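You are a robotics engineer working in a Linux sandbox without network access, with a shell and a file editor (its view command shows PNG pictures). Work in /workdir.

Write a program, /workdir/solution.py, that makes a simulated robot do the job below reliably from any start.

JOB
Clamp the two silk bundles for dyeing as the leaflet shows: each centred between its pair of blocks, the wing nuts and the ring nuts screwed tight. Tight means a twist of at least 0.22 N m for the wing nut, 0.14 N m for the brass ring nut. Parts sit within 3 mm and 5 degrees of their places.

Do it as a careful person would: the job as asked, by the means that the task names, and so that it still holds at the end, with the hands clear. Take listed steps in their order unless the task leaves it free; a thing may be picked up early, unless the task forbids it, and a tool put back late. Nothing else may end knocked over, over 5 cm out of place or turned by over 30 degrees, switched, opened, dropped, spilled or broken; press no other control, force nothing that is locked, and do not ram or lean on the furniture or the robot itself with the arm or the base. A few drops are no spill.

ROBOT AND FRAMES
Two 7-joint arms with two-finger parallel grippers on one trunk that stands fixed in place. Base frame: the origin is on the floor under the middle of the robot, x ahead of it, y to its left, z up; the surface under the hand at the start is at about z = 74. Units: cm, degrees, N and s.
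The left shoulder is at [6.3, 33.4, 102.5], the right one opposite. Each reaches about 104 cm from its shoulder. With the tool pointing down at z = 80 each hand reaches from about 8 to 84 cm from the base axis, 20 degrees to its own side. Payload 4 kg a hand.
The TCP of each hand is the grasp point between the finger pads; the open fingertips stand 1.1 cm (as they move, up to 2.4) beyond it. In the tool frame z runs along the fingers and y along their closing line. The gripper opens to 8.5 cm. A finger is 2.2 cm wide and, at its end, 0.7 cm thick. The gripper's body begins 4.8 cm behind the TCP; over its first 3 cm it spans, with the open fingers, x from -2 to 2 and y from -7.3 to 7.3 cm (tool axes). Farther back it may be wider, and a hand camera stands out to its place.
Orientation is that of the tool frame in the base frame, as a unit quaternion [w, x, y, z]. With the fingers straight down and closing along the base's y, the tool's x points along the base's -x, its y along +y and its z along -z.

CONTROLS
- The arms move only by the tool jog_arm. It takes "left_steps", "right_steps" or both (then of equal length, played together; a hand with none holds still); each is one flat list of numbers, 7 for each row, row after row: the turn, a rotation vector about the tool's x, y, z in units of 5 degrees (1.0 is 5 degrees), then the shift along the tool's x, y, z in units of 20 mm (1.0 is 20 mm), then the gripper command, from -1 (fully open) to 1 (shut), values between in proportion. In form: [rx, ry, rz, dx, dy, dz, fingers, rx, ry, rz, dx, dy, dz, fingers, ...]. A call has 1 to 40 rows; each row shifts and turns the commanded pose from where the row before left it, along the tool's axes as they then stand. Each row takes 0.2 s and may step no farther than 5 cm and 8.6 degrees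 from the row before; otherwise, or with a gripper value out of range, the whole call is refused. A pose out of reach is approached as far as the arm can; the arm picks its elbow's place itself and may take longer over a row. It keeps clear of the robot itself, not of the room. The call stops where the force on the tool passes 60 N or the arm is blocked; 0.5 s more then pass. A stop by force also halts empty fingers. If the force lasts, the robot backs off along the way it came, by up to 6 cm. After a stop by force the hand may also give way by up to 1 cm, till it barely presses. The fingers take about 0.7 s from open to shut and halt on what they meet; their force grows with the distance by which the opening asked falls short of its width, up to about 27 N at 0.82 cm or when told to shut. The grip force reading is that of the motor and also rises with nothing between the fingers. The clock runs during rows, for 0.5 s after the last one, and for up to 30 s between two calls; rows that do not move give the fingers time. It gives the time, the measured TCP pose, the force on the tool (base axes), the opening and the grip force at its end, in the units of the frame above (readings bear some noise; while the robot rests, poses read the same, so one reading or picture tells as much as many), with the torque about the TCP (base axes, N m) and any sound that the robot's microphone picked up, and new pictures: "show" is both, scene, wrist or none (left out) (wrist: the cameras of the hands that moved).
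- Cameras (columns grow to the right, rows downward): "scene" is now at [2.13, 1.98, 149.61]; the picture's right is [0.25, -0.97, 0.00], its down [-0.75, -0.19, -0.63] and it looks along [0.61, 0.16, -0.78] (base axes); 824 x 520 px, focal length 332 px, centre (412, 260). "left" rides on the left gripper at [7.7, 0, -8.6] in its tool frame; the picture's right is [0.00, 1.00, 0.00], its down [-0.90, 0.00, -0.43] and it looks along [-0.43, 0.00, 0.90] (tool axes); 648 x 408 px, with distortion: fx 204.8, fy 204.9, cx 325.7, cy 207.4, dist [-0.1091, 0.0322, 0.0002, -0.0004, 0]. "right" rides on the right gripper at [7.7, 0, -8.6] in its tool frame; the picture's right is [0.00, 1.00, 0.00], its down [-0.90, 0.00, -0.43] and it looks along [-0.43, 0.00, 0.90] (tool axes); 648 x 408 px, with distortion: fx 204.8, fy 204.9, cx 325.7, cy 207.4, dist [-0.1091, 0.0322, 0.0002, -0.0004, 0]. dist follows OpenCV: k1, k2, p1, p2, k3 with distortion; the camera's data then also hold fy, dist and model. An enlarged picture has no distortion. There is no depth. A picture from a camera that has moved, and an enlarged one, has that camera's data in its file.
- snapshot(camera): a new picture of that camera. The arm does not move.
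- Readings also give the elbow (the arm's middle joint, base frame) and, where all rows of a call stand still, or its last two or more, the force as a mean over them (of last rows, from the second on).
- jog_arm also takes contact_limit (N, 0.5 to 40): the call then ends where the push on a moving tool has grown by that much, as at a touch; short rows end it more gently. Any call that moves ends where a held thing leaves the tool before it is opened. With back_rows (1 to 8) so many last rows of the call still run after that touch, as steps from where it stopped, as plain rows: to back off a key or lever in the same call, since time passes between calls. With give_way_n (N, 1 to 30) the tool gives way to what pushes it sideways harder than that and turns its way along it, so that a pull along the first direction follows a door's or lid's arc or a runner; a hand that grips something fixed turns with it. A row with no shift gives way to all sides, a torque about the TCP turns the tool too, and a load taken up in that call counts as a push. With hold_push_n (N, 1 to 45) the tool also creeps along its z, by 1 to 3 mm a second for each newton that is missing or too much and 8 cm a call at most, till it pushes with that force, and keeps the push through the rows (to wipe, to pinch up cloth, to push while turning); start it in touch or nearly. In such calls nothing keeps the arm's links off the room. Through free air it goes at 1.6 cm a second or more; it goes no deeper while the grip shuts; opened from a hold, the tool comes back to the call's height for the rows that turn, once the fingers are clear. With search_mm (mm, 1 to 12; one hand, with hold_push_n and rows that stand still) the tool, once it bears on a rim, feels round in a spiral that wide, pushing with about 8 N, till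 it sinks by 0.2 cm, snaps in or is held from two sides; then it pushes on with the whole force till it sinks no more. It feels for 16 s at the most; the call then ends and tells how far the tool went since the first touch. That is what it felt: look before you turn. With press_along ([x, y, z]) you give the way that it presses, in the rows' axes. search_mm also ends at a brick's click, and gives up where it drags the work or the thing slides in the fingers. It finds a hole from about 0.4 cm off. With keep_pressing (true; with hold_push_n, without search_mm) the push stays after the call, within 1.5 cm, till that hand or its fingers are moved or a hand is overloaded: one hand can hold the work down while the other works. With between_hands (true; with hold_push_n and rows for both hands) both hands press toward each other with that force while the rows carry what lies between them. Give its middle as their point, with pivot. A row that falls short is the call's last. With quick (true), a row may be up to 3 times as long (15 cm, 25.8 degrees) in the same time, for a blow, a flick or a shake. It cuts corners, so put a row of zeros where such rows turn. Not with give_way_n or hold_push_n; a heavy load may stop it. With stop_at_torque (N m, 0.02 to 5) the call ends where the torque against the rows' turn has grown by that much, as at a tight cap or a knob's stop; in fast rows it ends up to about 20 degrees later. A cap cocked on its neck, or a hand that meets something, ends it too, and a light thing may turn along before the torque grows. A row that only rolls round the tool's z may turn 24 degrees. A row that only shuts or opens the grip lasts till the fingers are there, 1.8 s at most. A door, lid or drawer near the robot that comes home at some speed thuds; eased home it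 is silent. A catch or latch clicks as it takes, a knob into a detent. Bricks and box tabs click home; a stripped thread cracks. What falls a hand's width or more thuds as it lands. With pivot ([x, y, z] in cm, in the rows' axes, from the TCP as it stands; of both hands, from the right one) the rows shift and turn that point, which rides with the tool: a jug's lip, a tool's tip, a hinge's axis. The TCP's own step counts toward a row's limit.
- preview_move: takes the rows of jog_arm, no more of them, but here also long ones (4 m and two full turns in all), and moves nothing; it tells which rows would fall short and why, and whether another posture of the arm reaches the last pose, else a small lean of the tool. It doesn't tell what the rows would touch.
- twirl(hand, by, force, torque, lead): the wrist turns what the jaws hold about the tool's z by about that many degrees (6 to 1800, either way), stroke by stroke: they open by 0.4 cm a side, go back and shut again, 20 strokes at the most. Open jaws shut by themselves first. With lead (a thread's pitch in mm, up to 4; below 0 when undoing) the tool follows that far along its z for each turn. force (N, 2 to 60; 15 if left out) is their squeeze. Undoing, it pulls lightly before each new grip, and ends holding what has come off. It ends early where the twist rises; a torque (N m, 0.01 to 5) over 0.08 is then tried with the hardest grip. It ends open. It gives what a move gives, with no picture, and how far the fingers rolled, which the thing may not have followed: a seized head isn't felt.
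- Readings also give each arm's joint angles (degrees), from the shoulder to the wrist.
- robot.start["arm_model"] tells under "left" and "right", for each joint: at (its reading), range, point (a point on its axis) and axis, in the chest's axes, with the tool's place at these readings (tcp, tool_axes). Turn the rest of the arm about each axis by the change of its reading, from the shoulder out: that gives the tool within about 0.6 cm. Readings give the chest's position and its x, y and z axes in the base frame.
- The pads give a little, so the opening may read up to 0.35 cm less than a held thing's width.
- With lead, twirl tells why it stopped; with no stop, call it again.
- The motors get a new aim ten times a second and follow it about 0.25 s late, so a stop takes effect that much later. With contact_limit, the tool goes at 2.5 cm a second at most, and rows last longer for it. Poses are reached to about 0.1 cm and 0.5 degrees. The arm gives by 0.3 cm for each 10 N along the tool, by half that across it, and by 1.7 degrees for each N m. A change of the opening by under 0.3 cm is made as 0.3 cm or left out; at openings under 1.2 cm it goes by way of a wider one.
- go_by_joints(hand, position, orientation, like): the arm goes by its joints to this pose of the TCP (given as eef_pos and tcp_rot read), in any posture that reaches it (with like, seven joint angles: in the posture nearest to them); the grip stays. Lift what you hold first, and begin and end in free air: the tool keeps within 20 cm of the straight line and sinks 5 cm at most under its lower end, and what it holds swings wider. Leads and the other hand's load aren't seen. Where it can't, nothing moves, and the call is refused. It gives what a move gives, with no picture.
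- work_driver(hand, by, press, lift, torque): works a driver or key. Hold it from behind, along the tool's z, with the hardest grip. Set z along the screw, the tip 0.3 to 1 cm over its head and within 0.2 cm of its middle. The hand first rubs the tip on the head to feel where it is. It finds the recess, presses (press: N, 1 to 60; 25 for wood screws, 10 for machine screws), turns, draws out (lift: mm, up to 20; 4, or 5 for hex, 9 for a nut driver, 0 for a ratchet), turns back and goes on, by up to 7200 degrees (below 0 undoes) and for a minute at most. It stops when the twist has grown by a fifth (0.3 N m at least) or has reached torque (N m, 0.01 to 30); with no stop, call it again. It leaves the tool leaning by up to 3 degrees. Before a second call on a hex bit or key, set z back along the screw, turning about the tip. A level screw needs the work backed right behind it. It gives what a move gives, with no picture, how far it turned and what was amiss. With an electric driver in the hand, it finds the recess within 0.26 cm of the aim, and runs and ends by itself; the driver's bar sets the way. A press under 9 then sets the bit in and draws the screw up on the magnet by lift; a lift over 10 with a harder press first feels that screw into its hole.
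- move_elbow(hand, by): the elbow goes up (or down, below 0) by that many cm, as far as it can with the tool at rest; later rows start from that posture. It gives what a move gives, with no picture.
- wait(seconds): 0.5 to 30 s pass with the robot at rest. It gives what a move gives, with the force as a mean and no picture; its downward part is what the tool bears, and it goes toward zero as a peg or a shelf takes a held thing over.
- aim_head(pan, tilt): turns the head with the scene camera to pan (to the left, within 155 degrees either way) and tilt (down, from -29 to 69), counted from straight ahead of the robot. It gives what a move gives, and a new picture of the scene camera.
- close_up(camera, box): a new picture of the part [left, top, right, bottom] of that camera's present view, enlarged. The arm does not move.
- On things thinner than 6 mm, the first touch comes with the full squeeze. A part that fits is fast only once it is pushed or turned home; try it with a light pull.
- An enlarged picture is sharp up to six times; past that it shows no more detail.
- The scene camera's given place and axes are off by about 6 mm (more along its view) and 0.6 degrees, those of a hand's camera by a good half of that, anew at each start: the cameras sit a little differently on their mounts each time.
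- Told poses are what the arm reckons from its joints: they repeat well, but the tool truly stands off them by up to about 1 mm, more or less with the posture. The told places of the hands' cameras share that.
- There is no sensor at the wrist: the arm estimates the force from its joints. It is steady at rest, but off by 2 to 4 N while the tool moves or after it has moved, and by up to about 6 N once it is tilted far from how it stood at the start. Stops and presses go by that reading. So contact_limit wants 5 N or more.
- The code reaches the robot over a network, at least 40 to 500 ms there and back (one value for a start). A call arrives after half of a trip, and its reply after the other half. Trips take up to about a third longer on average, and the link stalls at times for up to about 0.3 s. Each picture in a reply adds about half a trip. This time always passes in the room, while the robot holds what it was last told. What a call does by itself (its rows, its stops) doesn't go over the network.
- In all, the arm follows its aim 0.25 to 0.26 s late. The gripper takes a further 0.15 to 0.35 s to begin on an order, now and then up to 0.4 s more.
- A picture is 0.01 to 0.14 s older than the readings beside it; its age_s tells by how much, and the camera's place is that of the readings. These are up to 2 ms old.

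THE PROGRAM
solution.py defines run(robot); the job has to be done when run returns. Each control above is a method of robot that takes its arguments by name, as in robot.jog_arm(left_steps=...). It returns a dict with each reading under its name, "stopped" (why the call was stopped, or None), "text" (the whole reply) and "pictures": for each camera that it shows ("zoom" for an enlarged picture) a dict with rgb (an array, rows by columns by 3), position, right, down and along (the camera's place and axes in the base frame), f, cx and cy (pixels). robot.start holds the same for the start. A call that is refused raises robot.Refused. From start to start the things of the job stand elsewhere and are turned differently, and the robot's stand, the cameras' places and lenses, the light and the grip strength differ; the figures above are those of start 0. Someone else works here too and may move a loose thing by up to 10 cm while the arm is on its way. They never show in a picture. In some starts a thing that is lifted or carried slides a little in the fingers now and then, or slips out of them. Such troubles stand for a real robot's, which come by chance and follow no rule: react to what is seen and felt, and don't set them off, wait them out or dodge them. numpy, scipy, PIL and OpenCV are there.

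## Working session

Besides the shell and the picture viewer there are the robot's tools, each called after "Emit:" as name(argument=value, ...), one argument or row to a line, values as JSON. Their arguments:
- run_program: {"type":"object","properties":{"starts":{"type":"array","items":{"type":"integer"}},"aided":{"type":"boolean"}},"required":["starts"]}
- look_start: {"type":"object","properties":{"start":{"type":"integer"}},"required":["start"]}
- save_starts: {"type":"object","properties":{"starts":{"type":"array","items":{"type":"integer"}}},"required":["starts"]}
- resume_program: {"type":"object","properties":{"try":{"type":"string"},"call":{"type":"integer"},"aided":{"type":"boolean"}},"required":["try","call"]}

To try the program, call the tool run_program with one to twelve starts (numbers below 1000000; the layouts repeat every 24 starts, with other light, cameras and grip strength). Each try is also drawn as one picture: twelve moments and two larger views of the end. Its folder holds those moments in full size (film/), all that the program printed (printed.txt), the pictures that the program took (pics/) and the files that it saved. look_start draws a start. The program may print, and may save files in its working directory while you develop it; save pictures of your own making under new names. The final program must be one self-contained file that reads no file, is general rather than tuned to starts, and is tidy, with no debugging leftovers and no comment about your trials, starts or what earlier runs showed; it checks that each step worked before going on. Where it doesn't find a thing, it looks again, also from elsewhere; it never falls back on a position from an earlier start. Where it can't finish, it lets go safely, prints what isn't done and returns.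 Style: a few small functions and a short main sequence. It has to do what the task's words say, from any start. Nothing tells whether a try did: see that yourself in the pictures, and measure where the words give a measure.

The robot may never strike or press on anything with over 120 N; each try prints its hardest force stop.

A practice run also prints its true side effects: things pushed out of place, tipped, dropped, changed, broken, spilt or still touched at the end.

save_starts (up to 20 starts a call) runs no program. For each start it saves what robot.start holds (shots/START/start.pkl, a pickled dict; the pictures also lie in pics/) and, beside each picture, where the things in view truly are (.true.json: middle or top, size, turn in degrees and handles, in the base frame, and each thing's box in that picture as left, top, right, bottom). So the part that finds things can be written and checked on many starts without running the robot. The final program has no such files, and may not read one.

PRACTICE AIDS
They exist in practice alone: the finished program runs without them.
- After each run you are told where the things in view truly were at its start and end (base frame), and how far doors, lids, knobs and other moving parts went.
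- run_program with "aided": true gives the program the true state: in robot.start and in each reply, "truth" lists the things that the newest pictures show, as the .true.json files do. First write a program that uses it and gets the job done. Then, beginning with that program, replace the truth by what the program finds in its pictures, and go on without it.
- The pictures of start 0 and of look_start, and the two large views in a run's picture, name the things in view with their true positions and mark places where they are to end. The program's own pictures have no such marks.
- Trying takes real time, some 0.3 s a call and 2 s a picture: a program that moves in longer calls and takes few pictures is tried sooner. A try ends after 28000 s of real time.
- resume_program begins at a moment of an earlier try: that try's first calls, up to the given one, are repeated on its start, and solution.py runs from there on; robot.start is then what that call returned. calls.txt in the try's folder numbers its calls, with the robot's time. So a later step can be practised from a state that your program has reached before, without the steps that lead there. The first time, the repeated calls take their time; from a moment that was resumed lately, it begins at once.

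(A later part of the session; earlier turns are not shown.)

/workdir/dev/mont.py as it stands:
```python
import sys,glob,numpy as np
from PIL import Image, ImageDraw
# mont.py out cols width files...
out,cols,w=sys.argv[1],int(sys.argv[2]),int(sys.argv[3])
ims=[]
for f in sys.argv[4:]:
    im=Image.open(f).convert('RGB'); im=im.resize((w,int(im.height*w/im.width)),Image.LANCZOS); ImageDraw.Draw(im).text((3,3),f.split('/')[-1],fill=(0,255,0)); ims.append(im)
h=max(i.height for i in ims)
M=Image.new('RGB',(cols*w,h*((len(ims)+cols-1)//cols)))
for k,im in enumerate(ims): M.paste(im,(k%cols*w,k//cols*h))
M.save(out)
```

View /tmp/m.png

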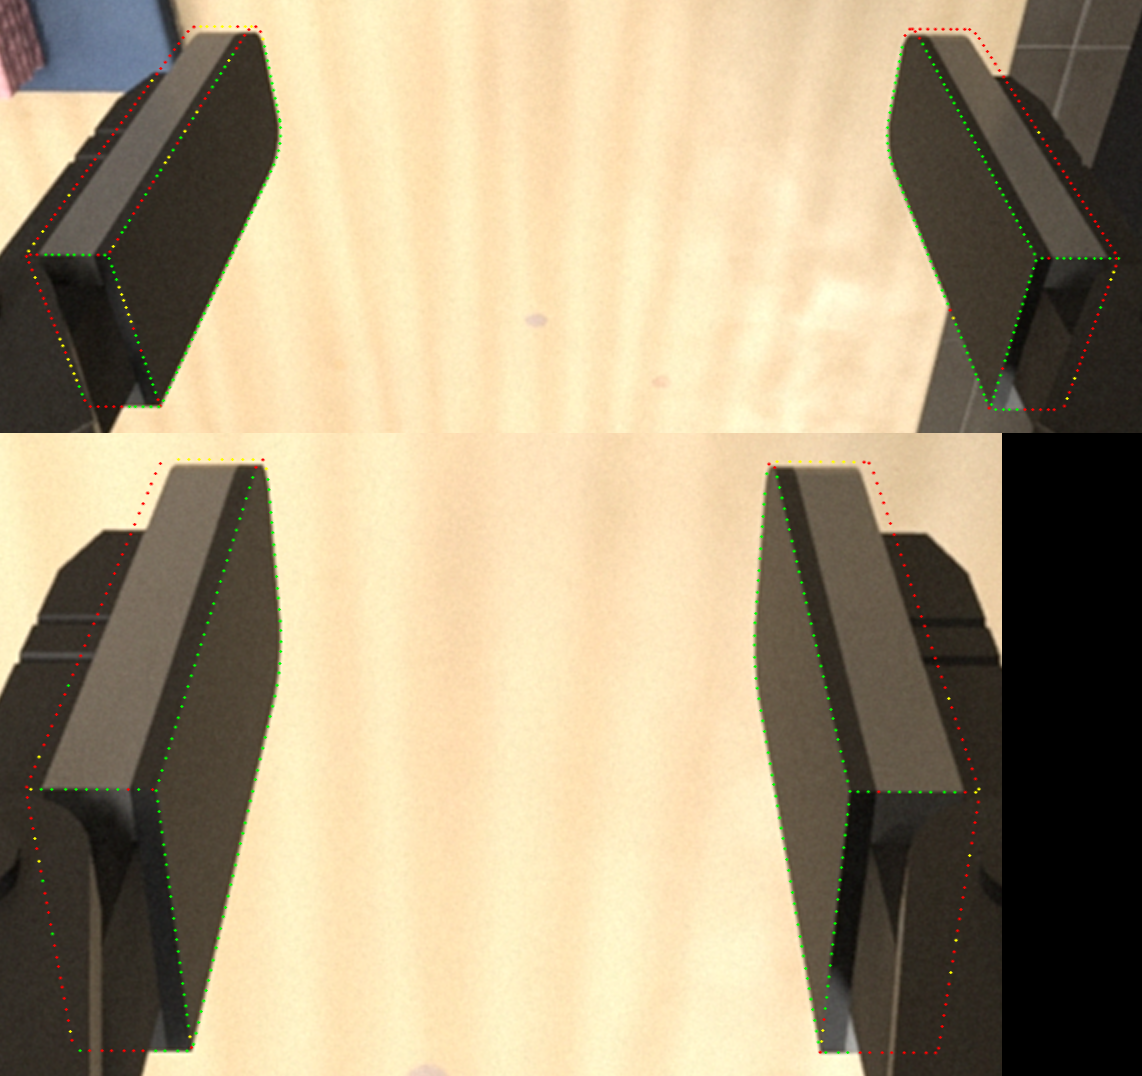

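```bash
cd /workdir && ls -la . dev && cat dev/p1_geometry.py
```

```text
.:
total 40
drwxr-xr-x  7 agent agent 4096 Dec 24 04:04 .
drwxr-xr-x 22 root  root  4096 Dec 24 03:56 ..
drwxr-xr-x  2 agent agent 4096 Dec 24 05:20 dev
drwxr-xr-x  2 agent agent 4096 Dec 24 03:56 pics
drwxr-xr-x 16 agent agent 4096 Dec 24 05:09 runs
drwxr-xr-x 30 agent agent 4096 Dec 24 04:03 shots
-rw-r--r--  1 agent agent 8285 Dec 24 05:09 solution.py
drwxr-xr-x  3 agent agent 4096 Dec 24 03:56 start0

dev:
total 84
drwxr-xr-x 2 agent agent 4096 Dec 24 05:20 .
drwxr-xr-x 7 agent agent 4096 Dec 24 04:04 ..
-rw-r--r-- 1 agent agent 1470 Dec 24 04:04 e1.py
-rw-r--r-- 1 agent agent 1443 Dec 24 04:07 e2.py
-rw-r--r-- 1 agent agent 1432 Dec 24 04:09 e3.py
-rw-r--r-- 1 agent agent 1259 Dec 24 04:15 e4.py
-rw-r--r-- 1 agent agent  885 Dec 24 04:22 e5.py
-rw-r--r-- 1 agent agent 1266 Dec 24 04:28 e6.py
-rw-r--r-- 1 agent agent 1373 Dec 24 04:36 e7.py
-rw-r--r-- 1 agent agent 1077 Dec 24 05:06 e8.py
-rw-r--r-- 1 agent agent 1744 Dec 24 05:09 e9.py
-rw-r--r-- 1 agent agent 6541 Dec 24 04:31 lib0.py
-rw-r--r-- 1 agent agent 2752 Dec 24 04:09 m1.py
-rw-r--r-- 1 agent agent  515 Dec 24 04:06 mont.py
-rw-r--r-- 1 agent agent 7553 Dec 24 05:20 p1_geometry.py
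-rw-r--r-- 1 agent agent 7897 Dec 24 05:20 p2_vision.py
-rw-r--r-- 1 agent agent 1985 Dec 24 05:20 t1.py
"""Builds the silk dyeing clamp of the leaflet with two arms.

The head camera finds the parts; the hand cameras, calibrated on their own fingers, measure each
part before it is gripped, while it is held and after it is laid down. Lengths are in cm, angles in
degrees and poses are 4 x 4 matrices. A part's frame is at the middle of its underside, x lengthwise.
"""
import itertools
from dataclasses import dataclass
from functools import cached_property

import cv2
import numpy as np
from numpy.linalg import inv, norm
from scipy.ndimage import map_coordinates, maximum_filter
from scipy.spatial import cKDTree
from scipy.spatial.transform import Rotation


# ---------------------------------------------------------------- geometry

def shift(x=0.0, y=0.0, z=0.0):
    pose = np.eye(4)
    pose[:3, 3] = x, y, z
    return pose


def turn(x=0.0, y=0.0, z=0.0):
    pose = np.eye(4)
    pose[:3, :3] = Rotation.from_rotvec([x, y, z], degrees=True).as_matrix()
    return pose


def apply(pose, points):
    return np.asarray(points, float) @ pose[:3, :3].T + pose[:3, 3]


def unit(vectors):
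    return vectors / (norm(vectors, axis=-1, keepdims=True) + 1e-12)


def wrap(angle, period=360):
    return (angle + period / 2) % period - period / 2


def bearing(vector):
    return np.degrees(np.arctan2(vector[1], vector[0]))


def heading(pose):
    return bearing(pose[:3, 0])


def tilt(pose):
    return np.degrees(np.arccos(np.clip(pose[2, 2], -1, 1)))


def rotation_of(pose):
    return Rotation.from_matrix(pose[:3, :3]).as_rotvec(degrees=True)


def pointing_down(position, yaw, lean=0.0):
    """Tool pose with the camera's side toward yaw; lean swings the fingertips to that side."""
    return shift(*position) @ turn(z=yaw) @ turn(x=180) @ turn(y=lean)


# ---------------------------------------------------------------- shapes of the parts

class Shape:
    """A surface made of lofts, each a stack of closed rings of points, and its edges."""

    def __init__(self, *lofts, marks=()):
        edges, triangles = [], []
        for rings in lofts:
            after = np.roll(rings, -1, axis=1)
            normals = unit(np.cross(after[1:] - rings[:-1], rings[1:] - after[:-1]))
            padded = np.concatenate([normals[:1], normals, normals[-1:]])
            edges.append(np.stack([rings, after, padded[:-1], padded[1:]], 2).reshape(-1, 4, 3))
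            edges.append(np.stack([rings[:-1], rings[1:], normals, np.roll(normals, 1, 1)], 2).reshape(-1, 4, 3))
            for corner in after[:-1], rings[1:]:
                triangles.append(np.stack([rings[:-1], corner, after[1:]], 2).reshape(-1, 3, 3))
        for ring in marks:
            edges.append(np.stack([ring, np.roll(ring, -1, 0), 0 * ring + [0, 0, 1], 0 * ring], 1))
        edges = np.concatenate(edges)
        self.edges = edges[norm(edges[:, 1] - edges[:, 0], axis=1) > 1e-6]
        self.sharp = (self.edges[:, 2] * self.edges[:, 3]).sum(1) < 0.8
        self.triangles = np.concatenate(triangles)
        points = sample_edges(self.edges, 0.2)[0]
        self.points = points[np.unique(np.round(points / 0.4), axis=0, return_index=True)[1]]
        self.corners = self.edges[:, 0]
        self.height = self.corners[:, 2].max()

    def outline(self, eye, spacing):
        """Points and directions along the creases and silhouettes that face an eye."""
        facing = ((eye - self.edges[:, :1]) * self.edges[:, 2:]).sum(2) > 0
        return sample_edges(self.edges[(facing[:, 0] != facing[:, 1]) | (self.sharp & facing.any(1))], spacing)


def sample_edges(edges, spacing):
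    spans = edges[:, 1] - edges[:, 0]
    ends = np.cumsum(norm(spans, axis=1))
    along = np.arange(spacing / 2, ends[-1], spacing)
    index = np.searchsorted(ends, along)
    directions = unit(spans[index])
    return edges[index, 1] - directions * (ends[index] - along)[:, None], directions


def hidden(eye, points, triangles):
    """Which points lie behind one of the triangles as seen from the eye."""
    rays, (a, b, c) = points - eye, (triangles - eye).transpose(1, 0, 2)
    volume = (a * np.cross(b, c)).sum(1)
    weights = [rays @ (np.cross(p, q) * np.sign(volume)[:, None]).T for p, q in ((a, b), (b, c), (c, a))]
    beyond = sum(weights) * (1 - 0.15 / norm(rays, axis=1))[:, None] > np.abs(volume) + 1e-6
    return (beyond & (weights[0] > 0) & (weights[1] > 0) & (weights[2] > 0)).any(1)


def lathe(*profile, sides=24):
    angles = np.arange(sides) * 2 * np.pi / sides
    return np.array([np.c_[r * np.cos(angles), r * np.sin(angles), np.full(sides, z)] for r, z in profile])


def prism(polygon, low, high):
    polygon = np.array(polygon, float)
    middle = 0 * polygon + polygon.mean(0)
    layers = (middle, low), (polygon, low), (polygon, high), (middle, high)
    return np.array([np.c_[ring, np.full(len(ring), z)] for ring, z in layers])


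def slab(length, width, height):
    return prism(np.array([(-1, -1), (1, -1), (1, 1), (-1, 1)]) * [length / 2, width / 2], 0, height)


def circle(radius, z, x=0.0):
    return lathe((radius, z))[0] + [x, 0, 0]


def disc(radius, height, sides=24):
    return lathe((0, 0), (radius, 0), (radius, height), (0, height), sides=sides)


def fingertip(opening):
    """How far the fingertips stand beyond the TCP."""
    return np.sqrt(5.715 ** 2 - (opening / 2 - 0.6) ** 2) - 3.315


def finger_pads(opening):
    arc = [(0.7 + 0.4 * np.sin(a), 0.4 - 0.4 * np.cos(a)) for a in np.linspace(0, np.pi / 2, 5)]
    outline = arc + [(1.1, 3.75), (-1.1, 3.75)] + [(-x, y) for x, y in arc[::-1]]
    pad = apply(shift(z=fingertip(opening)) @ turn(x=-90), prism(outline, opening / 2, opening / 2 + 0.75))
    return Shape(pad, apply(turn(z=180), pad))


@dataclass(eq=False)
class Kind:
    name: str
    shape: Shape
    width: float            # between the fingers
    tips: float             # height of the fingertips over the underside
    period: int             # turn after which it looks the same; 0 for round things
    offsets: tuple = (0.0,)  # lengthwise places where it may be gripped


@dataclass(eq=False)
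class Part:
    kind: Kind
    pose: np.ndarray


ROD_X, ROD_TOP, PLATE, PITCH = 7.6, 15.6, 1.8, 0.125
ROD = lathe((0.39, PLATE), (0.39, ROD_TOP - 0.1), (0.3, ROD_TOP), (0, ROD_TOP))
WING = apply(turn(x=90), prism([(0.7, 0.15), (1.1, 0.15), (2.0, 1.3), (1.9, 1.8), (1.73, 1.9), (1.27, 1.9),
                                (1.07, 1.73), (0.7, 1.05)], -0.19, 0.19))
EYE = apply(shift(z=2.55) @ turn(x=90),
            lathe(*[(1.33 + 0.33 * np.cos(a), 0.33 * np.sin(a)) for a in np.linspace(0.3, 0.3 + 2 * np.pi, 13)]))

BASE = Kind("clamp base", Shape(slab(20, 10, PLATE), ROD + [ROD_X, 0, 0], ROD - [ROD_X, 0, 0],
                                marks=[circle(2.68, PLATE), circle(2.88, PLATE)]), 0.8, 6.0, 180)
RED = Kind("red block", Shape(disc(2.6, 1.0, 48)), 5.2, 0.25, 0)
YELLOW = Kind("yellow block", Shape(slab(4.6, 4.6, 1.0)), 4.6, 0.25, 90)
CREAM = Kind("cream bundle", Shape(slab(7.8, 5.5, 1.8)), 5.5, 0.75, 180, (0.0, 2.5))
PINK = Kind("pink bundle", CREAM.shape, 5.5, 0.5, 180, (0.0, 1.5))
BAR = Kind("clamp bar", Shape(slab(19, 5, 1.2), marks=[circle(0.5, 1.2, x) for x in (-ROD_X, ROD_X)]),
           5.0, 0.25, 180, (0.0, 1.5, 2.5))
WASHER = Kind("washer", Shape(disc(1.2, 0.3), marks=[circle(0.43, 0.3)]), 2.4, 0.0, 0)
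WING_NUT = Kind("wing nut", Shape(disc(0.8, 1.0), WING, apply(turn(z=180), WING), marks=[circle(0.43, 1.0)]),
                1.6, 0.3, 180)
RING_NUT = Kind("ring nut", Shape(lathe((0, 0), (0.95, 0), (0.95, 1.0), (0.55, 1.3), (0, 1.3)), EYE), 0.68, 1.7, 180)
```

```bash
cd /workdir && cat dev/p2_vision.py && cat dev/t1.py && cat dev/lib0.py && nproc && free -g
```

```text
# ---------------------------------------------------------------- fitting shapes to pictures

def camera_pose(picture):
    pose = shift(*picture["position"])
    pose[:3, :3] = Rotation.from_matrix(np.c_[picture["right"], picture["down"], picture["along"]]).as_matrix()
    return pose


def gradients(rgb):
    smooth = cv2.GaussianBlur(np.sqrt(rgb.astype(np.float32) + 10) * 22, (0, 0), 1.0)
    return cv2.Sobel(smooth, -1, 1, 0) / 8, cv2.Sobel(smooth, -1, 0, 1) / 8


def edge_directions(gx, gy):
    """Per pixel, the edge normal at twice its angle; its length is near 1 on any clear edge."""
    xx, yy, xy = (gx * gx).mean(2), (gy * gy).mean(2), (gx * gy).mean(2)
    return np.dstack([xx - yy, 2 * xy]) / (cv2.dilate(xx + yy, np.ones((5, 5))) + 9)[..., None]


def doubled(normals):
    return np.stack([normals[:, 0] ** 2 - normals[:, 1] ** 2, 2 * normals[:, 0] * normals[:, 1]], 1)


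def lookup(image, pixels):
    return cv2.remap(image, pixels.astype(np.float32), None, cv2.INTER_LINEAR)


class View:
    """A picture without distortion and the pose of its camera."""

    def __init__(self, picture, correction=np.eye(4)):
        self.rgb, self.f, self.centre = picture["rgb"], picture["f"], np.array([picture["cx"], picture["cy"]]) - 0.5
        self.size = np.array(self.rgb.shape[1::-1])
        self.pose = camera_pose(picture) @ correction

    @cached_property
    def gradients(self):
        return gradients(self.rgb)

    @cached_property
    def directions(self):
        return edge_directions(*self.gradients)

    def project(self, points):
        local = apply(inv(self.pose), points)
        return self.f * local[..., :2] / np.maximum(local[..., 2:], 0.1) + self.centre

    def on_plane(self, pixels, z):
        flat = (np.asarray(pixels) - self.centre) / self.f
        rays = flat @ self.pose[:3, :2].T + self.pose[:3, 2]
        return self.pose[:3, 3] + rays * (z - self.pose[2, 3]) / rays[..., 2:]

    def shows(self, points):
        pixels = self.project(points)
        return ((pixels > 4) & (pixels < self.size - 5)).all(-1)

    def normals(self, pose, points, directions):
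        along = unit(self.project(apply(pose, points + 0.01 * directions)) - self.project(apply(pose, points)))
        return along[:, ::-1] * [1, -1]

    def edges_of(self, shape, pose, cover=()):
        """The shape's edge points in plain sight, in its own frame; cover lists triangles in front of it."""
        eye = apply(inv(pose), self.pose[:3, 3])
        points, directions = shape.outline(eye, 0.02)
        pixels = self.project(apply(pose, points))
        lengths = norm(self.project(apply(pose, points + 0.02 * directions)) - pixels, axis=1)
        lengths = np.cumsum(lengths * self.shows(apply(pose, points)))
        chosen = np.flatnonzero(np.diff(lengths // max(2.0, lengths[-1] / 400)))
        triangles = np.concatenate([shape.triangles] + [apply(inv(pose), t) for t in cover])
        chosen = chosen[~hidden(eye, points[chosen], triangles)]
        return points[chosen], directions[chosen]

    def edge_offsets(self, pixels, normals, reach):
        """How far along each normal the best edge of that direction lies; NaN where there is none."""
        steps = np.arange(-reach - 1, reach + 1.1, 0.5)
        gx, gy = (lookup(g, pixels[:, None] + steps[:, None] * normals[:, None]) for g in self.gradients)
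        nx, ny = normals.T[:, :, None, None]
        across, along = (np.sqrt((g ** 2).mean(2)) for g in (gx * nx + gy * ny, gx * ny - gy * nx))
        before, here, after = across[:, :-4], across[:, 2:-2], across[:, 4:]
        peaks = (here >= across[:, 1:-3]) & (here >= across[:, 3:-1]) & (here > 1.3) & (here > 2 * along[:, 2:-2])
        merit = peaks * np.sqrt(here) / (1 + (1.5 * steps[2:-2] / reach) ** 2)
        places = steps[2:-2] + np.clip((after - before) / np.maximum(4 * here - 2 * before - 2 * after, 1e-6), -.5, .5)
        return np.where(merit.any(1), places[np.arange(len(pixels)), merit.argmax(1)], np.nan)


class Fit:
    """The pose near a guess at which a shape's edges match those in the views.

    spread tells how far the guess may be off, in three shifts and three turns along the axes of
    frame. support is the share of the expected edge points that were found.
    """

    def __init__(self, views, shape, guess, spread, frame=None, cover=()):
        self.views, self.shape, self.cover, self.spread = views, shape, cover, np.array(spread, float)
        self.frame = shift(*guess[:3, 3]) if frame is None else frame
        self.local = inv(self.frame) @ guess
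        self.pose, self.support = guess, 0.0
        if sum(len(points) for _, points, _ in self.edges(np.zeros(6))) >= 25:
            starts = [np.zeros(6)] + [self.search(np.random.default_rng(seed)) for seed in range(3)]
            self.support, best = max((self.refine(start) for start in starts), key=lambda result: result[0])
            self.pose = self.poses(best)[0]

    def poses(self, moves):
        moves = np.atleast_2d(moves) * self.spread
        poses = np.tile(np.eye(4), (len(moves), 1, 1))
        poses[:, :3, :3], poses[:, :3, 3] = Rotation.from_rotvec(moves[:, 3:], degrees=True).as_matrix(), moves[:, :3]
        return self.frame @ poses @ self.local

    def edges(self, move):
        found = [(view, *view.edges_of(self.shape, self.poses(move)[0], self.cover)) for view in self.views]
        return [entry for entry in found if len(entry[1])]

    def pixels(self, view, points, moves):
        poses = self.poses(moves)
        return view.project(points @ poses[:, :3, :3].transpose(0, 2, 1) + poses[:, None, :3, 3])

    def search(self, random):
        """Narrows a cloud of trial poses on ever sharper edge maps."""
        moves = random.uniform(-1, 1, (1000, 6)) * (self.spread > 0)
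        best = np.zeros(6)
        for stage in range(6):
            if stage % 2 == 0:
                edges = self.edges(best)
            scores = np.zeros(len(moves))
            for view, points, directions in edges:
                every = len(points) // 120 + 1
                pixels = self.pixels(view, points[::every], moves)
                blur = np.clip(np.median(norm(pixels.std(0), axis=1)) / 6, 1, 10)
                wanted = doubled(view.normals(self.poses(best)[0], points[::every], directions[::every]))
                scores += blur * (lookup(cv2.GaussianBlur(view.directions, (0, 0), blur), pixels) * wanted).sum((1, 2))
            elite = moves[np.argsort(-scores)[:25]]
            best = elite[0]
            a, b, c = elite[random.integers(0, 25, (3, 400))]
            moves = np.r_[elite, np.clip(a + 0.4 * (b - c), -1.2, 1.2)]
        return best

    def refine(self, move):
        """Pulls the edge points onto the nearest edges by robust least squares."""
        for reach in 5, 4, 3, 2, 2:
            if reach in (5, 3):
                edges = self.edges(move)
            if not edges:
                return 0.0, move
            slopes, offsets = [], []
            for view, points, directions in edges:
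                normals = view.normals(self.poses(move)[0], points, directions)
                pixels = self.pixels(view, points, move + np.r_[np.zeros((1, 6)), 1e-3 * np.eye(6)])
                slopes.append(((pixels[1:] - pixels[0]) * normals).sum(2).T / 1e-3)
                offsets.append(view.edge_offsets(pixels[0], normals, reach))
            slopes, offsets = np.concatenate(slopes), np.nan_to_num(np.concatenate(offsets), nan=1e6)
            step = np.zeros(6)
            for _ in range(4):
                weights = 1 / (1 + ((offsets - slopes @ step) * 2 / reach) ** 2) ** 2
                step = np.linalg.solve(slopes.T * weights @ slopes + 8 * np.eye(6),
                                       slopes.T * weights @ offsets - 8 * move)
            move = move + step
        return np.exp(-((offsets - slopes @ step) / 1.5) ** 2).mean(), move
exec(open('/workdir/dev/p1_geometry.py').read()+open('/workdir/dev/p2_vision.py').read())
import pickle,time,glob
np.set_printoptions(precision=3, suppress=True, linewidth=200)
MOUNT=shift(7.68,0,-8.58)@turn(y=-25.5)@turn(z=90)
def pic(f):
    r=pickle.load(open('/workdir/runs/'+f+'.pkl','rb')); return list(r['pictures'].values())[0]
def draw(v,items,scale=1,crop=False):
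    im=cv2.resize(v.rgb[...,::-1],None,fx=scale,fy=scale,interpolation=cv2.INTER_CUBIC).copy(); allp=[]
    for shape,pose,*cover in items:
        P,D=v.edges_of(shape,pose,*cover)
        if not len(P): continue
        px=v.project(apply(pose,P)); o=v.edge_offsets(px,v.normals(pose,P,D),3); allp.append(px)
        for p,e in zip(px,o): cv2.circle(im,tuple(int(round(q)) for q in ((p+.5)*scale-.5)*16),14,(0,255,0) if abs(e)<1 else (0,255,255) if abs(e)<3.5 else (0,0,255),-1,cv2.LINE_AA,4)
    if crop and allp:
        p=np.concatenate(allp)*scale; a=np.maximum(p.min(0)-25,0).astype(int); b=(p.max(0)+25).astype(int); im=im[a[1]:b[1],a[0]:b[0]]
    return im
def sheet(ims,f='/tmp/m.png',W=1600):
    x=y=h=0; M=np.zeros((6000,W,3),np.uint8); w=0
    for im in ims:
        im=im[:,:W]
        if x+im.shape[1]>W: x=0;y+=h;h=0
        M[y:y+im.shape[0],x:x+im.shape[1]]=im; x+=im.shape[1]; h=max(h,im.shape[0]); w=max(w,x)
    cv2.imwrite(f,M[:y+h,:w])
def calib(p,w=8.5,shape=None):
    v=View(p); tool=v.pose@inv(MOUNT); F=Fit([v],shape or finger_pads(w),tool,[.8,.8,.9,.5,.5,.5],v.pose)
    return inv(v.pose)@tool@inv(F.pose)@v.pose,F,v
if __name__=='__main__':
    ims=[]
    for f,w in [('005_start2/fing8.5',8.5),('005_start2/fing5.7',5.72),('005_start2/fing2.4',2.4)]+[(f'012_start{s}/{h}{w}',w) for s in (5,7) for h in('left','right') for w in (8.5,4)]:
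        t=time.time(); K,F,v=calib(pic(f),w); print(f,K[:3,3],rotation_of(K),round(F.support,2),'tcp',apply(MOUNT@K@inv(MOUNT),[0,0,2]),round(time.time()-t,1))
        ims.append(draw(v,[(F.shape,F.pose)],2,True))
    sheet([ims[3],ims[4]])
import numpy as np, cv2, time, pickle
from scipy.spatial.transform import Rotation as Rot
np.set_printoptions(precision=3, suppress=True, linewidth=200)
def Rz(a): return Rot.from_euler('z',a,degrees=True).as_matrix()
def Ry(a): return Rot.from_euler('y',a,degrees=True).as_matrix()
def Rx(a): return Rot.from_euler('x',a,degrees=True).as_matrix()
def down(yaw,lean=0): return Rz(yaw)@np.diag([1.,-1,-1])@Ry(lean)   # yaw: heading of tool x (camera side)
def quat(R): return [float(v) for v in Rot.from_matrix(R).as_quat(scalar_first=True)]
class Arm:
    def __init__(s,robot,side):
        s.robot,s.side,s.r=robot,side,robot.start; s.grip=-1. if s.r[side+'_grasp_force']<5 and s.width>8 else 1.
    @property
    def p(s): return np.array(s.r[s.side+'_eef_pos'])
    @property
    def R(s): return Rot.from_quat(s.r[s.side+'_tcp_rot'],scalar_first=True).as_matrix()
    @property
    def width(s): return s.r[s.side+'_gripper_width']
    @property
    def yaw(s): return np.degrees(np.arctan2(s.R[1,0],s.R[0,0]))
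    def log(s,tag=''):
        r=s.r;k=s.side
        print(f"{tag} {r['time_s']:.0f}s {k[0]} {r[k+'_eef_pos']} y{s.yaw:.0f} F{r[k+'_force']} Mz{r[k+'_moment'][2]} w{s.width} g{r[k+'_grasp_force']:.0f} j{r[k+'_joint angles'][6]:.0f}",(r['stopped'] or '')[:70])
    def extra(s):
        e=[l for l in s.r['text'].split('\n') if not l.startswith(('left_','right_','time_s','chest','head','stopped in','left joints','right joints'))]
        if e: print('   >>',e)
    def jog(s,rows,**kw):
        s.r=s.robot.jog_arm(**{s.side+'_steps':[float(v) for v in np.ravel(rows)]},**kw); return s.r
    def rows(s,p,R,step=3.,turn=8.):
        p0,R0=s.p,s.R
        rv=Rot.from_matrix(R0.T@R).as_rotvec(degrees=True); d=np.array(p)-p0
        n=int(max(1,np.ceil(np.linalg.norm(d)/step),np.ceil(np.linalg.norm(rv)/turn)))
        out=[]
        for i in range(n):
            Ri=R0@Rot.from_rotvec(rv*i/n,degrees=True).as_matrix()
            out.append([*(rv/n/5),*(Ri.T@d/n/2),s.grip])
        return out
    def go(s,p,R=None,step=3.,still=0,**kw):
        rows=s.rows(p,s.R if R is None else R,step)+[[0]*6+[s.grip]]*still
        for i in range(0,len(rows),40): s.jog(rows[i:i+40],**kw)
        return s.r
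    def fingers(s,w,**kw):
        s.grip=float(np.clip(1-2*w/8.5,-1,1)); return s.jog([[0]*6+[s.grip]],**kw)
    def joints(s,p,R,like=None):
        kw={'like':like} if like else {}
        s.r=s.robot.go_by_joints(hand=s.side,position=[float(v) for v in p],orientation=quat(R),**kw); return s.r
def truth(r,name): return [t for t in r.get('truth',[]) if name in t['name']]
def show(r,*names):
    for t in r.get('truth',[]):
        if any(n in t['name'] for n in names): print('  T',t['name'][:8],t['centre'],t.get('yaw'),t.get('tilt'),t.get('foot_top_z'),{k:v for k,v in t.items() if k not in('name','centre','size','yaw','tilt','foot_top_z','box')})
def project(c,P):
    q=(np.asarray(P,float)-c['position'])@np.array([c['right'],c['down'],c['along']]).T
    x=q[...,:2]/q[...,2:]
    if 'dist' in c:
        r2=(x**2).sum(-1,keepdims=True); x=x*(1+c['dist'][0]*r2+c['dist'][1]*r2**2)
    return x*c['f']+[c['cx'],c['cy']]
def handcam(a):
    c=dict(f=204.8,cx=325.7,cy=207.4,dist=[-0.1091,0.0322]); R=a.R
    c.update(position=a.p+R@[7.7,0,-8.6],right=R@[0,1,0],down=R@[-.9025,0,-.4305],along=R@[-.4305,0,.9025]); return c
def keep(r,tag):
    pickle.dump(r,open(tag+'.pkl','wb'))
    for k,c in r['pictures'].items(): cv2.imwrite(tag+'.png',c['rgb'][...,::-1])
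def zoom(a,P,z,tag):
    u,v=project(handcam(a),P); w,h=324/z,204/z
    u=np.clip(u,w,648-w); v=np.clip(v,h,408-h)
    r=a.robot.close_up(camera=a.side,box=[int(u-w),int(v-h),int(u+w),int(v+h)]); r['arm']=dict(a.r,pictures={}); r['side']=a.side; keep(r,tag); return r
def szoom(robot,c,P,z,tag):
    u,v=project(c,P); w,h=412/z,260/z
    r=robot.close_up(camera='scene',box=[int(u-w),int(v-h),int(u+w),int(v+h)]); keep(r,tag); return r
def home(L,R):
    L.joints([50,35,100],down(0),like=[0,25,0,85,0,72,0]); L.log('home'); L.extra()
    R.joints([50,-30,100],down(0),like=[0,25,0,85,0,72,0]); R.log('home'); R.extra()
def tip(w): return 2.4-5.715+np.sqrt(5.715**2-(w/2-.6)**2)
def fine(a,p,R,tol=.05,n=4):
    a.go(p,R,still=1)
    for i in range(n):
        if np.linalg.norm((a.p-p)[:2])<tol and abs(a.p[2]-p[2])<.1: break
        a.go(a.p+.7*(p-a.p),R,still=1)
def over(a,p,R,z=96):
    if a.p[2]<z-1: a.go([*a.p[:2],z])
    a.go([*p[:2],z],R)
def pick(a,c,yaw,w,lift=.2,d=0,lean=0,z0=74.87,zc=90):
    R=down(yaw,lean); p=np.array([*c[:2],z0+lift])+Rz(yaw)@[d,0,0]-R[:,2]*tip(w)+[0,0,1.1*np.sin(np.radians(abs(lean)))*.7]
    a.grip=1-2*min(8.5,w+2)/8.5
    over(a,p,R,zc); a.go(p+[0,0,2],R); fine(a,p,R); a.log('at'); a.fingers(0); a.log('shut'); a.extra()
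    rel=a.R.T@(np.array([*c[:2],z0])-a.p)
    a.go(p+[0,0,3],step=.7); a.log('lift'); return rel
def place(a,rel,g,yaw,w,lean=0,zc=95,thread=False):
    R=down(yaw,lean); p=np.array(g)-R@rel
    over(a,p,R,zc)
    if thread:
        q=np.array([*g[:2],90.8])-R@rel; fine(a,q,R); a.log('above'); zoom(a,a.p+2*R[:,2],1.5,f'thr{a.r["time_s"]:.0f}')
        a.go(q-[0,0,1.8],R,step=.15,contact_limit=6); a.log('thread'); a.extra()
        a.robot.snapshot(camera='scene')
        if a.r['stopped']: return False
    a.go(p+[0,0,.6],R,step=.5,contact_limit=8); a.log('down')
    if not a.r['stopped']:
        fine(a,p+[0,0,.5],R); a.go(p-[0,0,.6],R,step=.1,contact_limit=5); a.log('touch')
    a.fingers(min(8.5,w+1.2)); a.log('open'); a.go([*a.p[:2],zc]); a.extra(); return True
def near(r,name,P): 
    for t in truth(r,name):
        if np.hypot(*(np.array(t['centre'][:2])-P[:2]))<9 and t['centre'][2]>80: print('  T',t['name'][:8],t['centre'],t['yaw'],t['tilt'],t['foot_top_z'],{k:v for k,v in t.items() if k not in('name','centre','size','yaw','tilt','foot_top_z','box')} or '')
def brief(a,name,A):
    t=[t for t in truth(a.r,name) if np.hypot(*(np.array(t['centre'][:2])-A[:2]))<3]; b=truth(a.r,'base')[0]
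    print(f"y{a.yaw:.0f} z{a.p[2]} Fz{a.r[a.side+'_force'][2]} Mz{a.r[a.side+'_moment'][2]} w{a.width} nut",*[(q['yaw'],q['foot_top_z'][0],q['tilt']) for q in t],'base',b['yaw'],(a.r['stopped'] or '')[:60]); a.extra()

def steady(a,P,yaw,lean=55):
    M=down(yaw,lean); p=np.array(P)-2.4*M[:,2]+[0,0,.9]
    a.grip=1; a.go(p-12*M[:,2]+[0,0,5],M); a.go(p+[0,0,1],M); a.log('prehold')
    a.go(p-[0,0,1.5],M,step=.15,contact_limit=10); a.log('hold')
    a.jog([[0]*6+[1]]*3,hold_push_n=15,keep_pressing=True,press_along=[float(v) for v in M.T@[0,0,-1]]); a.log('hold'); a.extra()
2
               total        used        free      shared  buff/cache   available
Mem:               3           0           3           0           0           3
Swap:              0           0           0
```

View /workdir/start0/pics/000_scene.png

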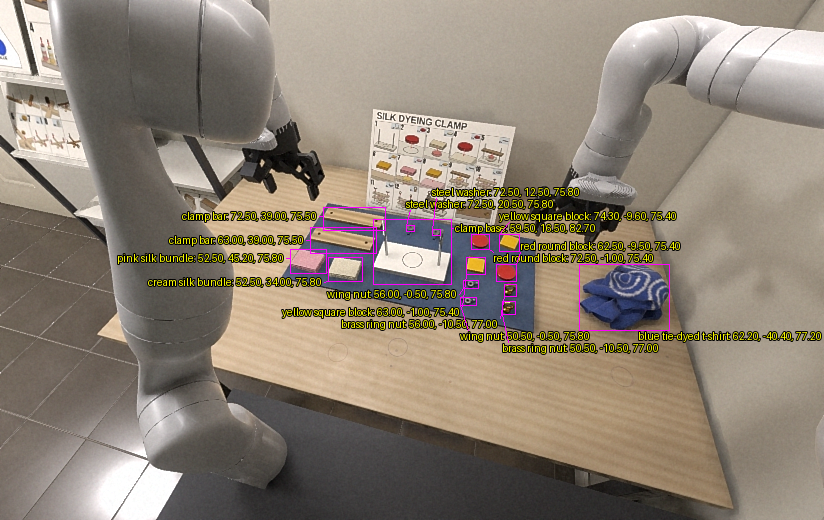

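```bash
cd /workdir && ls runs/* | head -150 && python3 dev/mont.py /tmp/m.png 2 800 runs/012_start5/scene.png runs/012_start5/half1.png runs/012_start5/half-1.png runs/012_start5/left8.5.png
```

```text
runs/001_start0:
calls.txt
film
film.png
pics
printed.txt
solution.py

runs/004_start0:
calls.txt
film
film.png
pics
printed.txt
solution.py

runs/005_start2:
base-120.pkl
base-120.png
base-50.pkl
base-50.png
base160.pkl
base160.png
base20.pkl
base20.png
base90.pkl
base90.png
calls.txt
circ-120.pkl
circ-120.png
circ-50.pkl
circ-50.png
circ160.pkl
circ160.png
circ20.pkl
circ20.png
circ90.pkl
circ90.png
film
film.png
fing0.pkl
fing0.png
fing2.4.pkl
fing2.4.png
fing5.7.pkl
fing5.7.png
fing8.5.pkl
fing8.5.png
pics
printed.txt
ring0.pkl
ring0.png
ring90.pkl
ring90.png
ringside.pkl
ringside.png
rodA-50.pkl
rodA-50.png
rodA20.pkl
rodA20.png
rodA90.pkl
rodA90.png
rodB-50.pkl
rodB-50.png
rodB20.pkl
rodB20.png
rodB90.pkl
rodB90.png
solution.py
wing0.pkl
wing0.png
wing90.pkl
wing90.png
wingside.pkl
wingside.png

runs/006_start2:
calls.txt
end.pkl
end.png
film
film.png
pics
printed.txt
solution.py
thr120.pkl
thr120.png
thr236.pkl
thr236.png
thr264.pkl
thr264.png
thr289.pkl
thr289.png

runs/007_start2:
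calls.txt
end.pkl
end.png
film
film.png
pics
printed.txt
solution.py
w1.pkl
w1.png
w2.pkl
w2.png

runs/008_start2:
calls.txt
end.pkl
end.png
film
film.png
pics
printed.txt
solution.py

runs/009_start2:
calls.txt
film
film.png
pics
printed.txt
solution.py

runs/010_start2:
calls.txt
film
film.png
pics
printed.txt
solution.py

runs/011_start2:
calls.txt
film
film.png
pics
printed.txt
r1.pkl
r1.png
solution.py

runs/012_start12:
calls.txt
film
film.png
half-1.pkl
half-1.png
```

View /tmp/m.png

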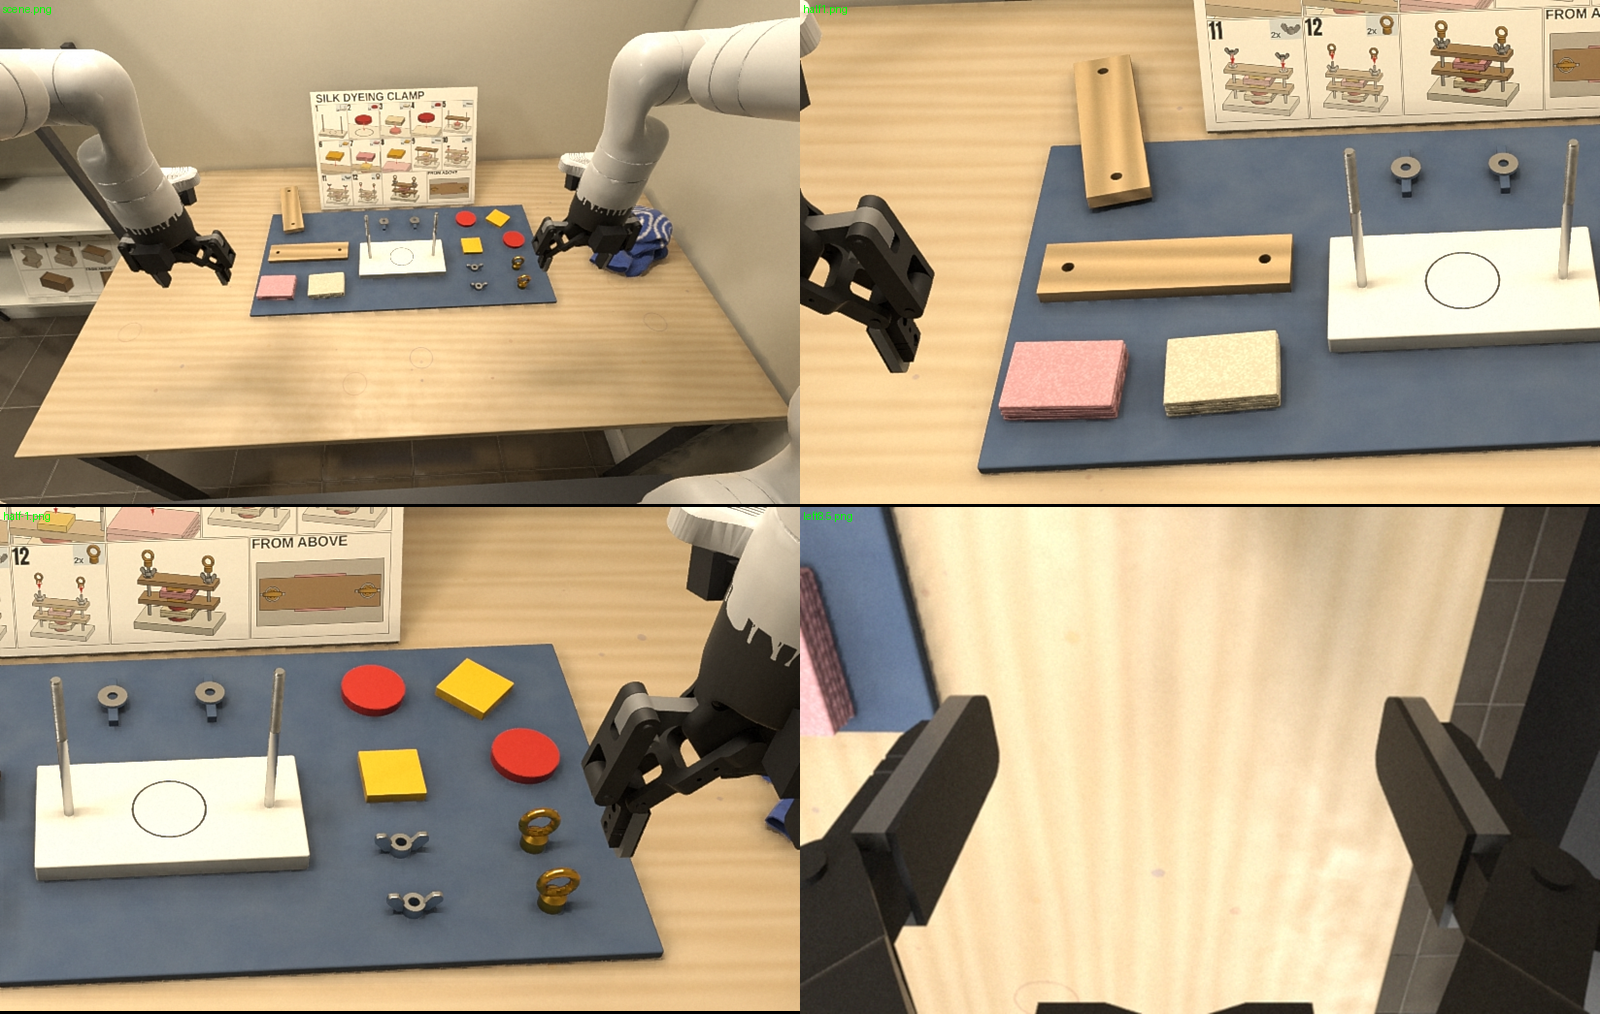

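```bash
cd /workdir && python3 - <<'E'
import cv2,numpy as np
ims=[]
for f in ['runs/012_start5/left8.5.png','runs/012_start7/right8.5.png']:
    im=cv2.imread(f).astype(np.float32)
    im=(np.clip(im/110,0,1)**.7*255).astype(np.uint8)
    ims.append(np.hstack([cv2.resize(im[135:365,20:190],None,fx=4.5,fy=4.5,interpolation=cv2.INTER_CUBIC),cv2.resize(im[135:365,445:615],None,fx=4.5,fy=4.5,interpolation=cv2.INTER_CUBIC)]))
cv2.imwrite('/tmp/m.png',ims[0])
E
```

```text
(no output)
```

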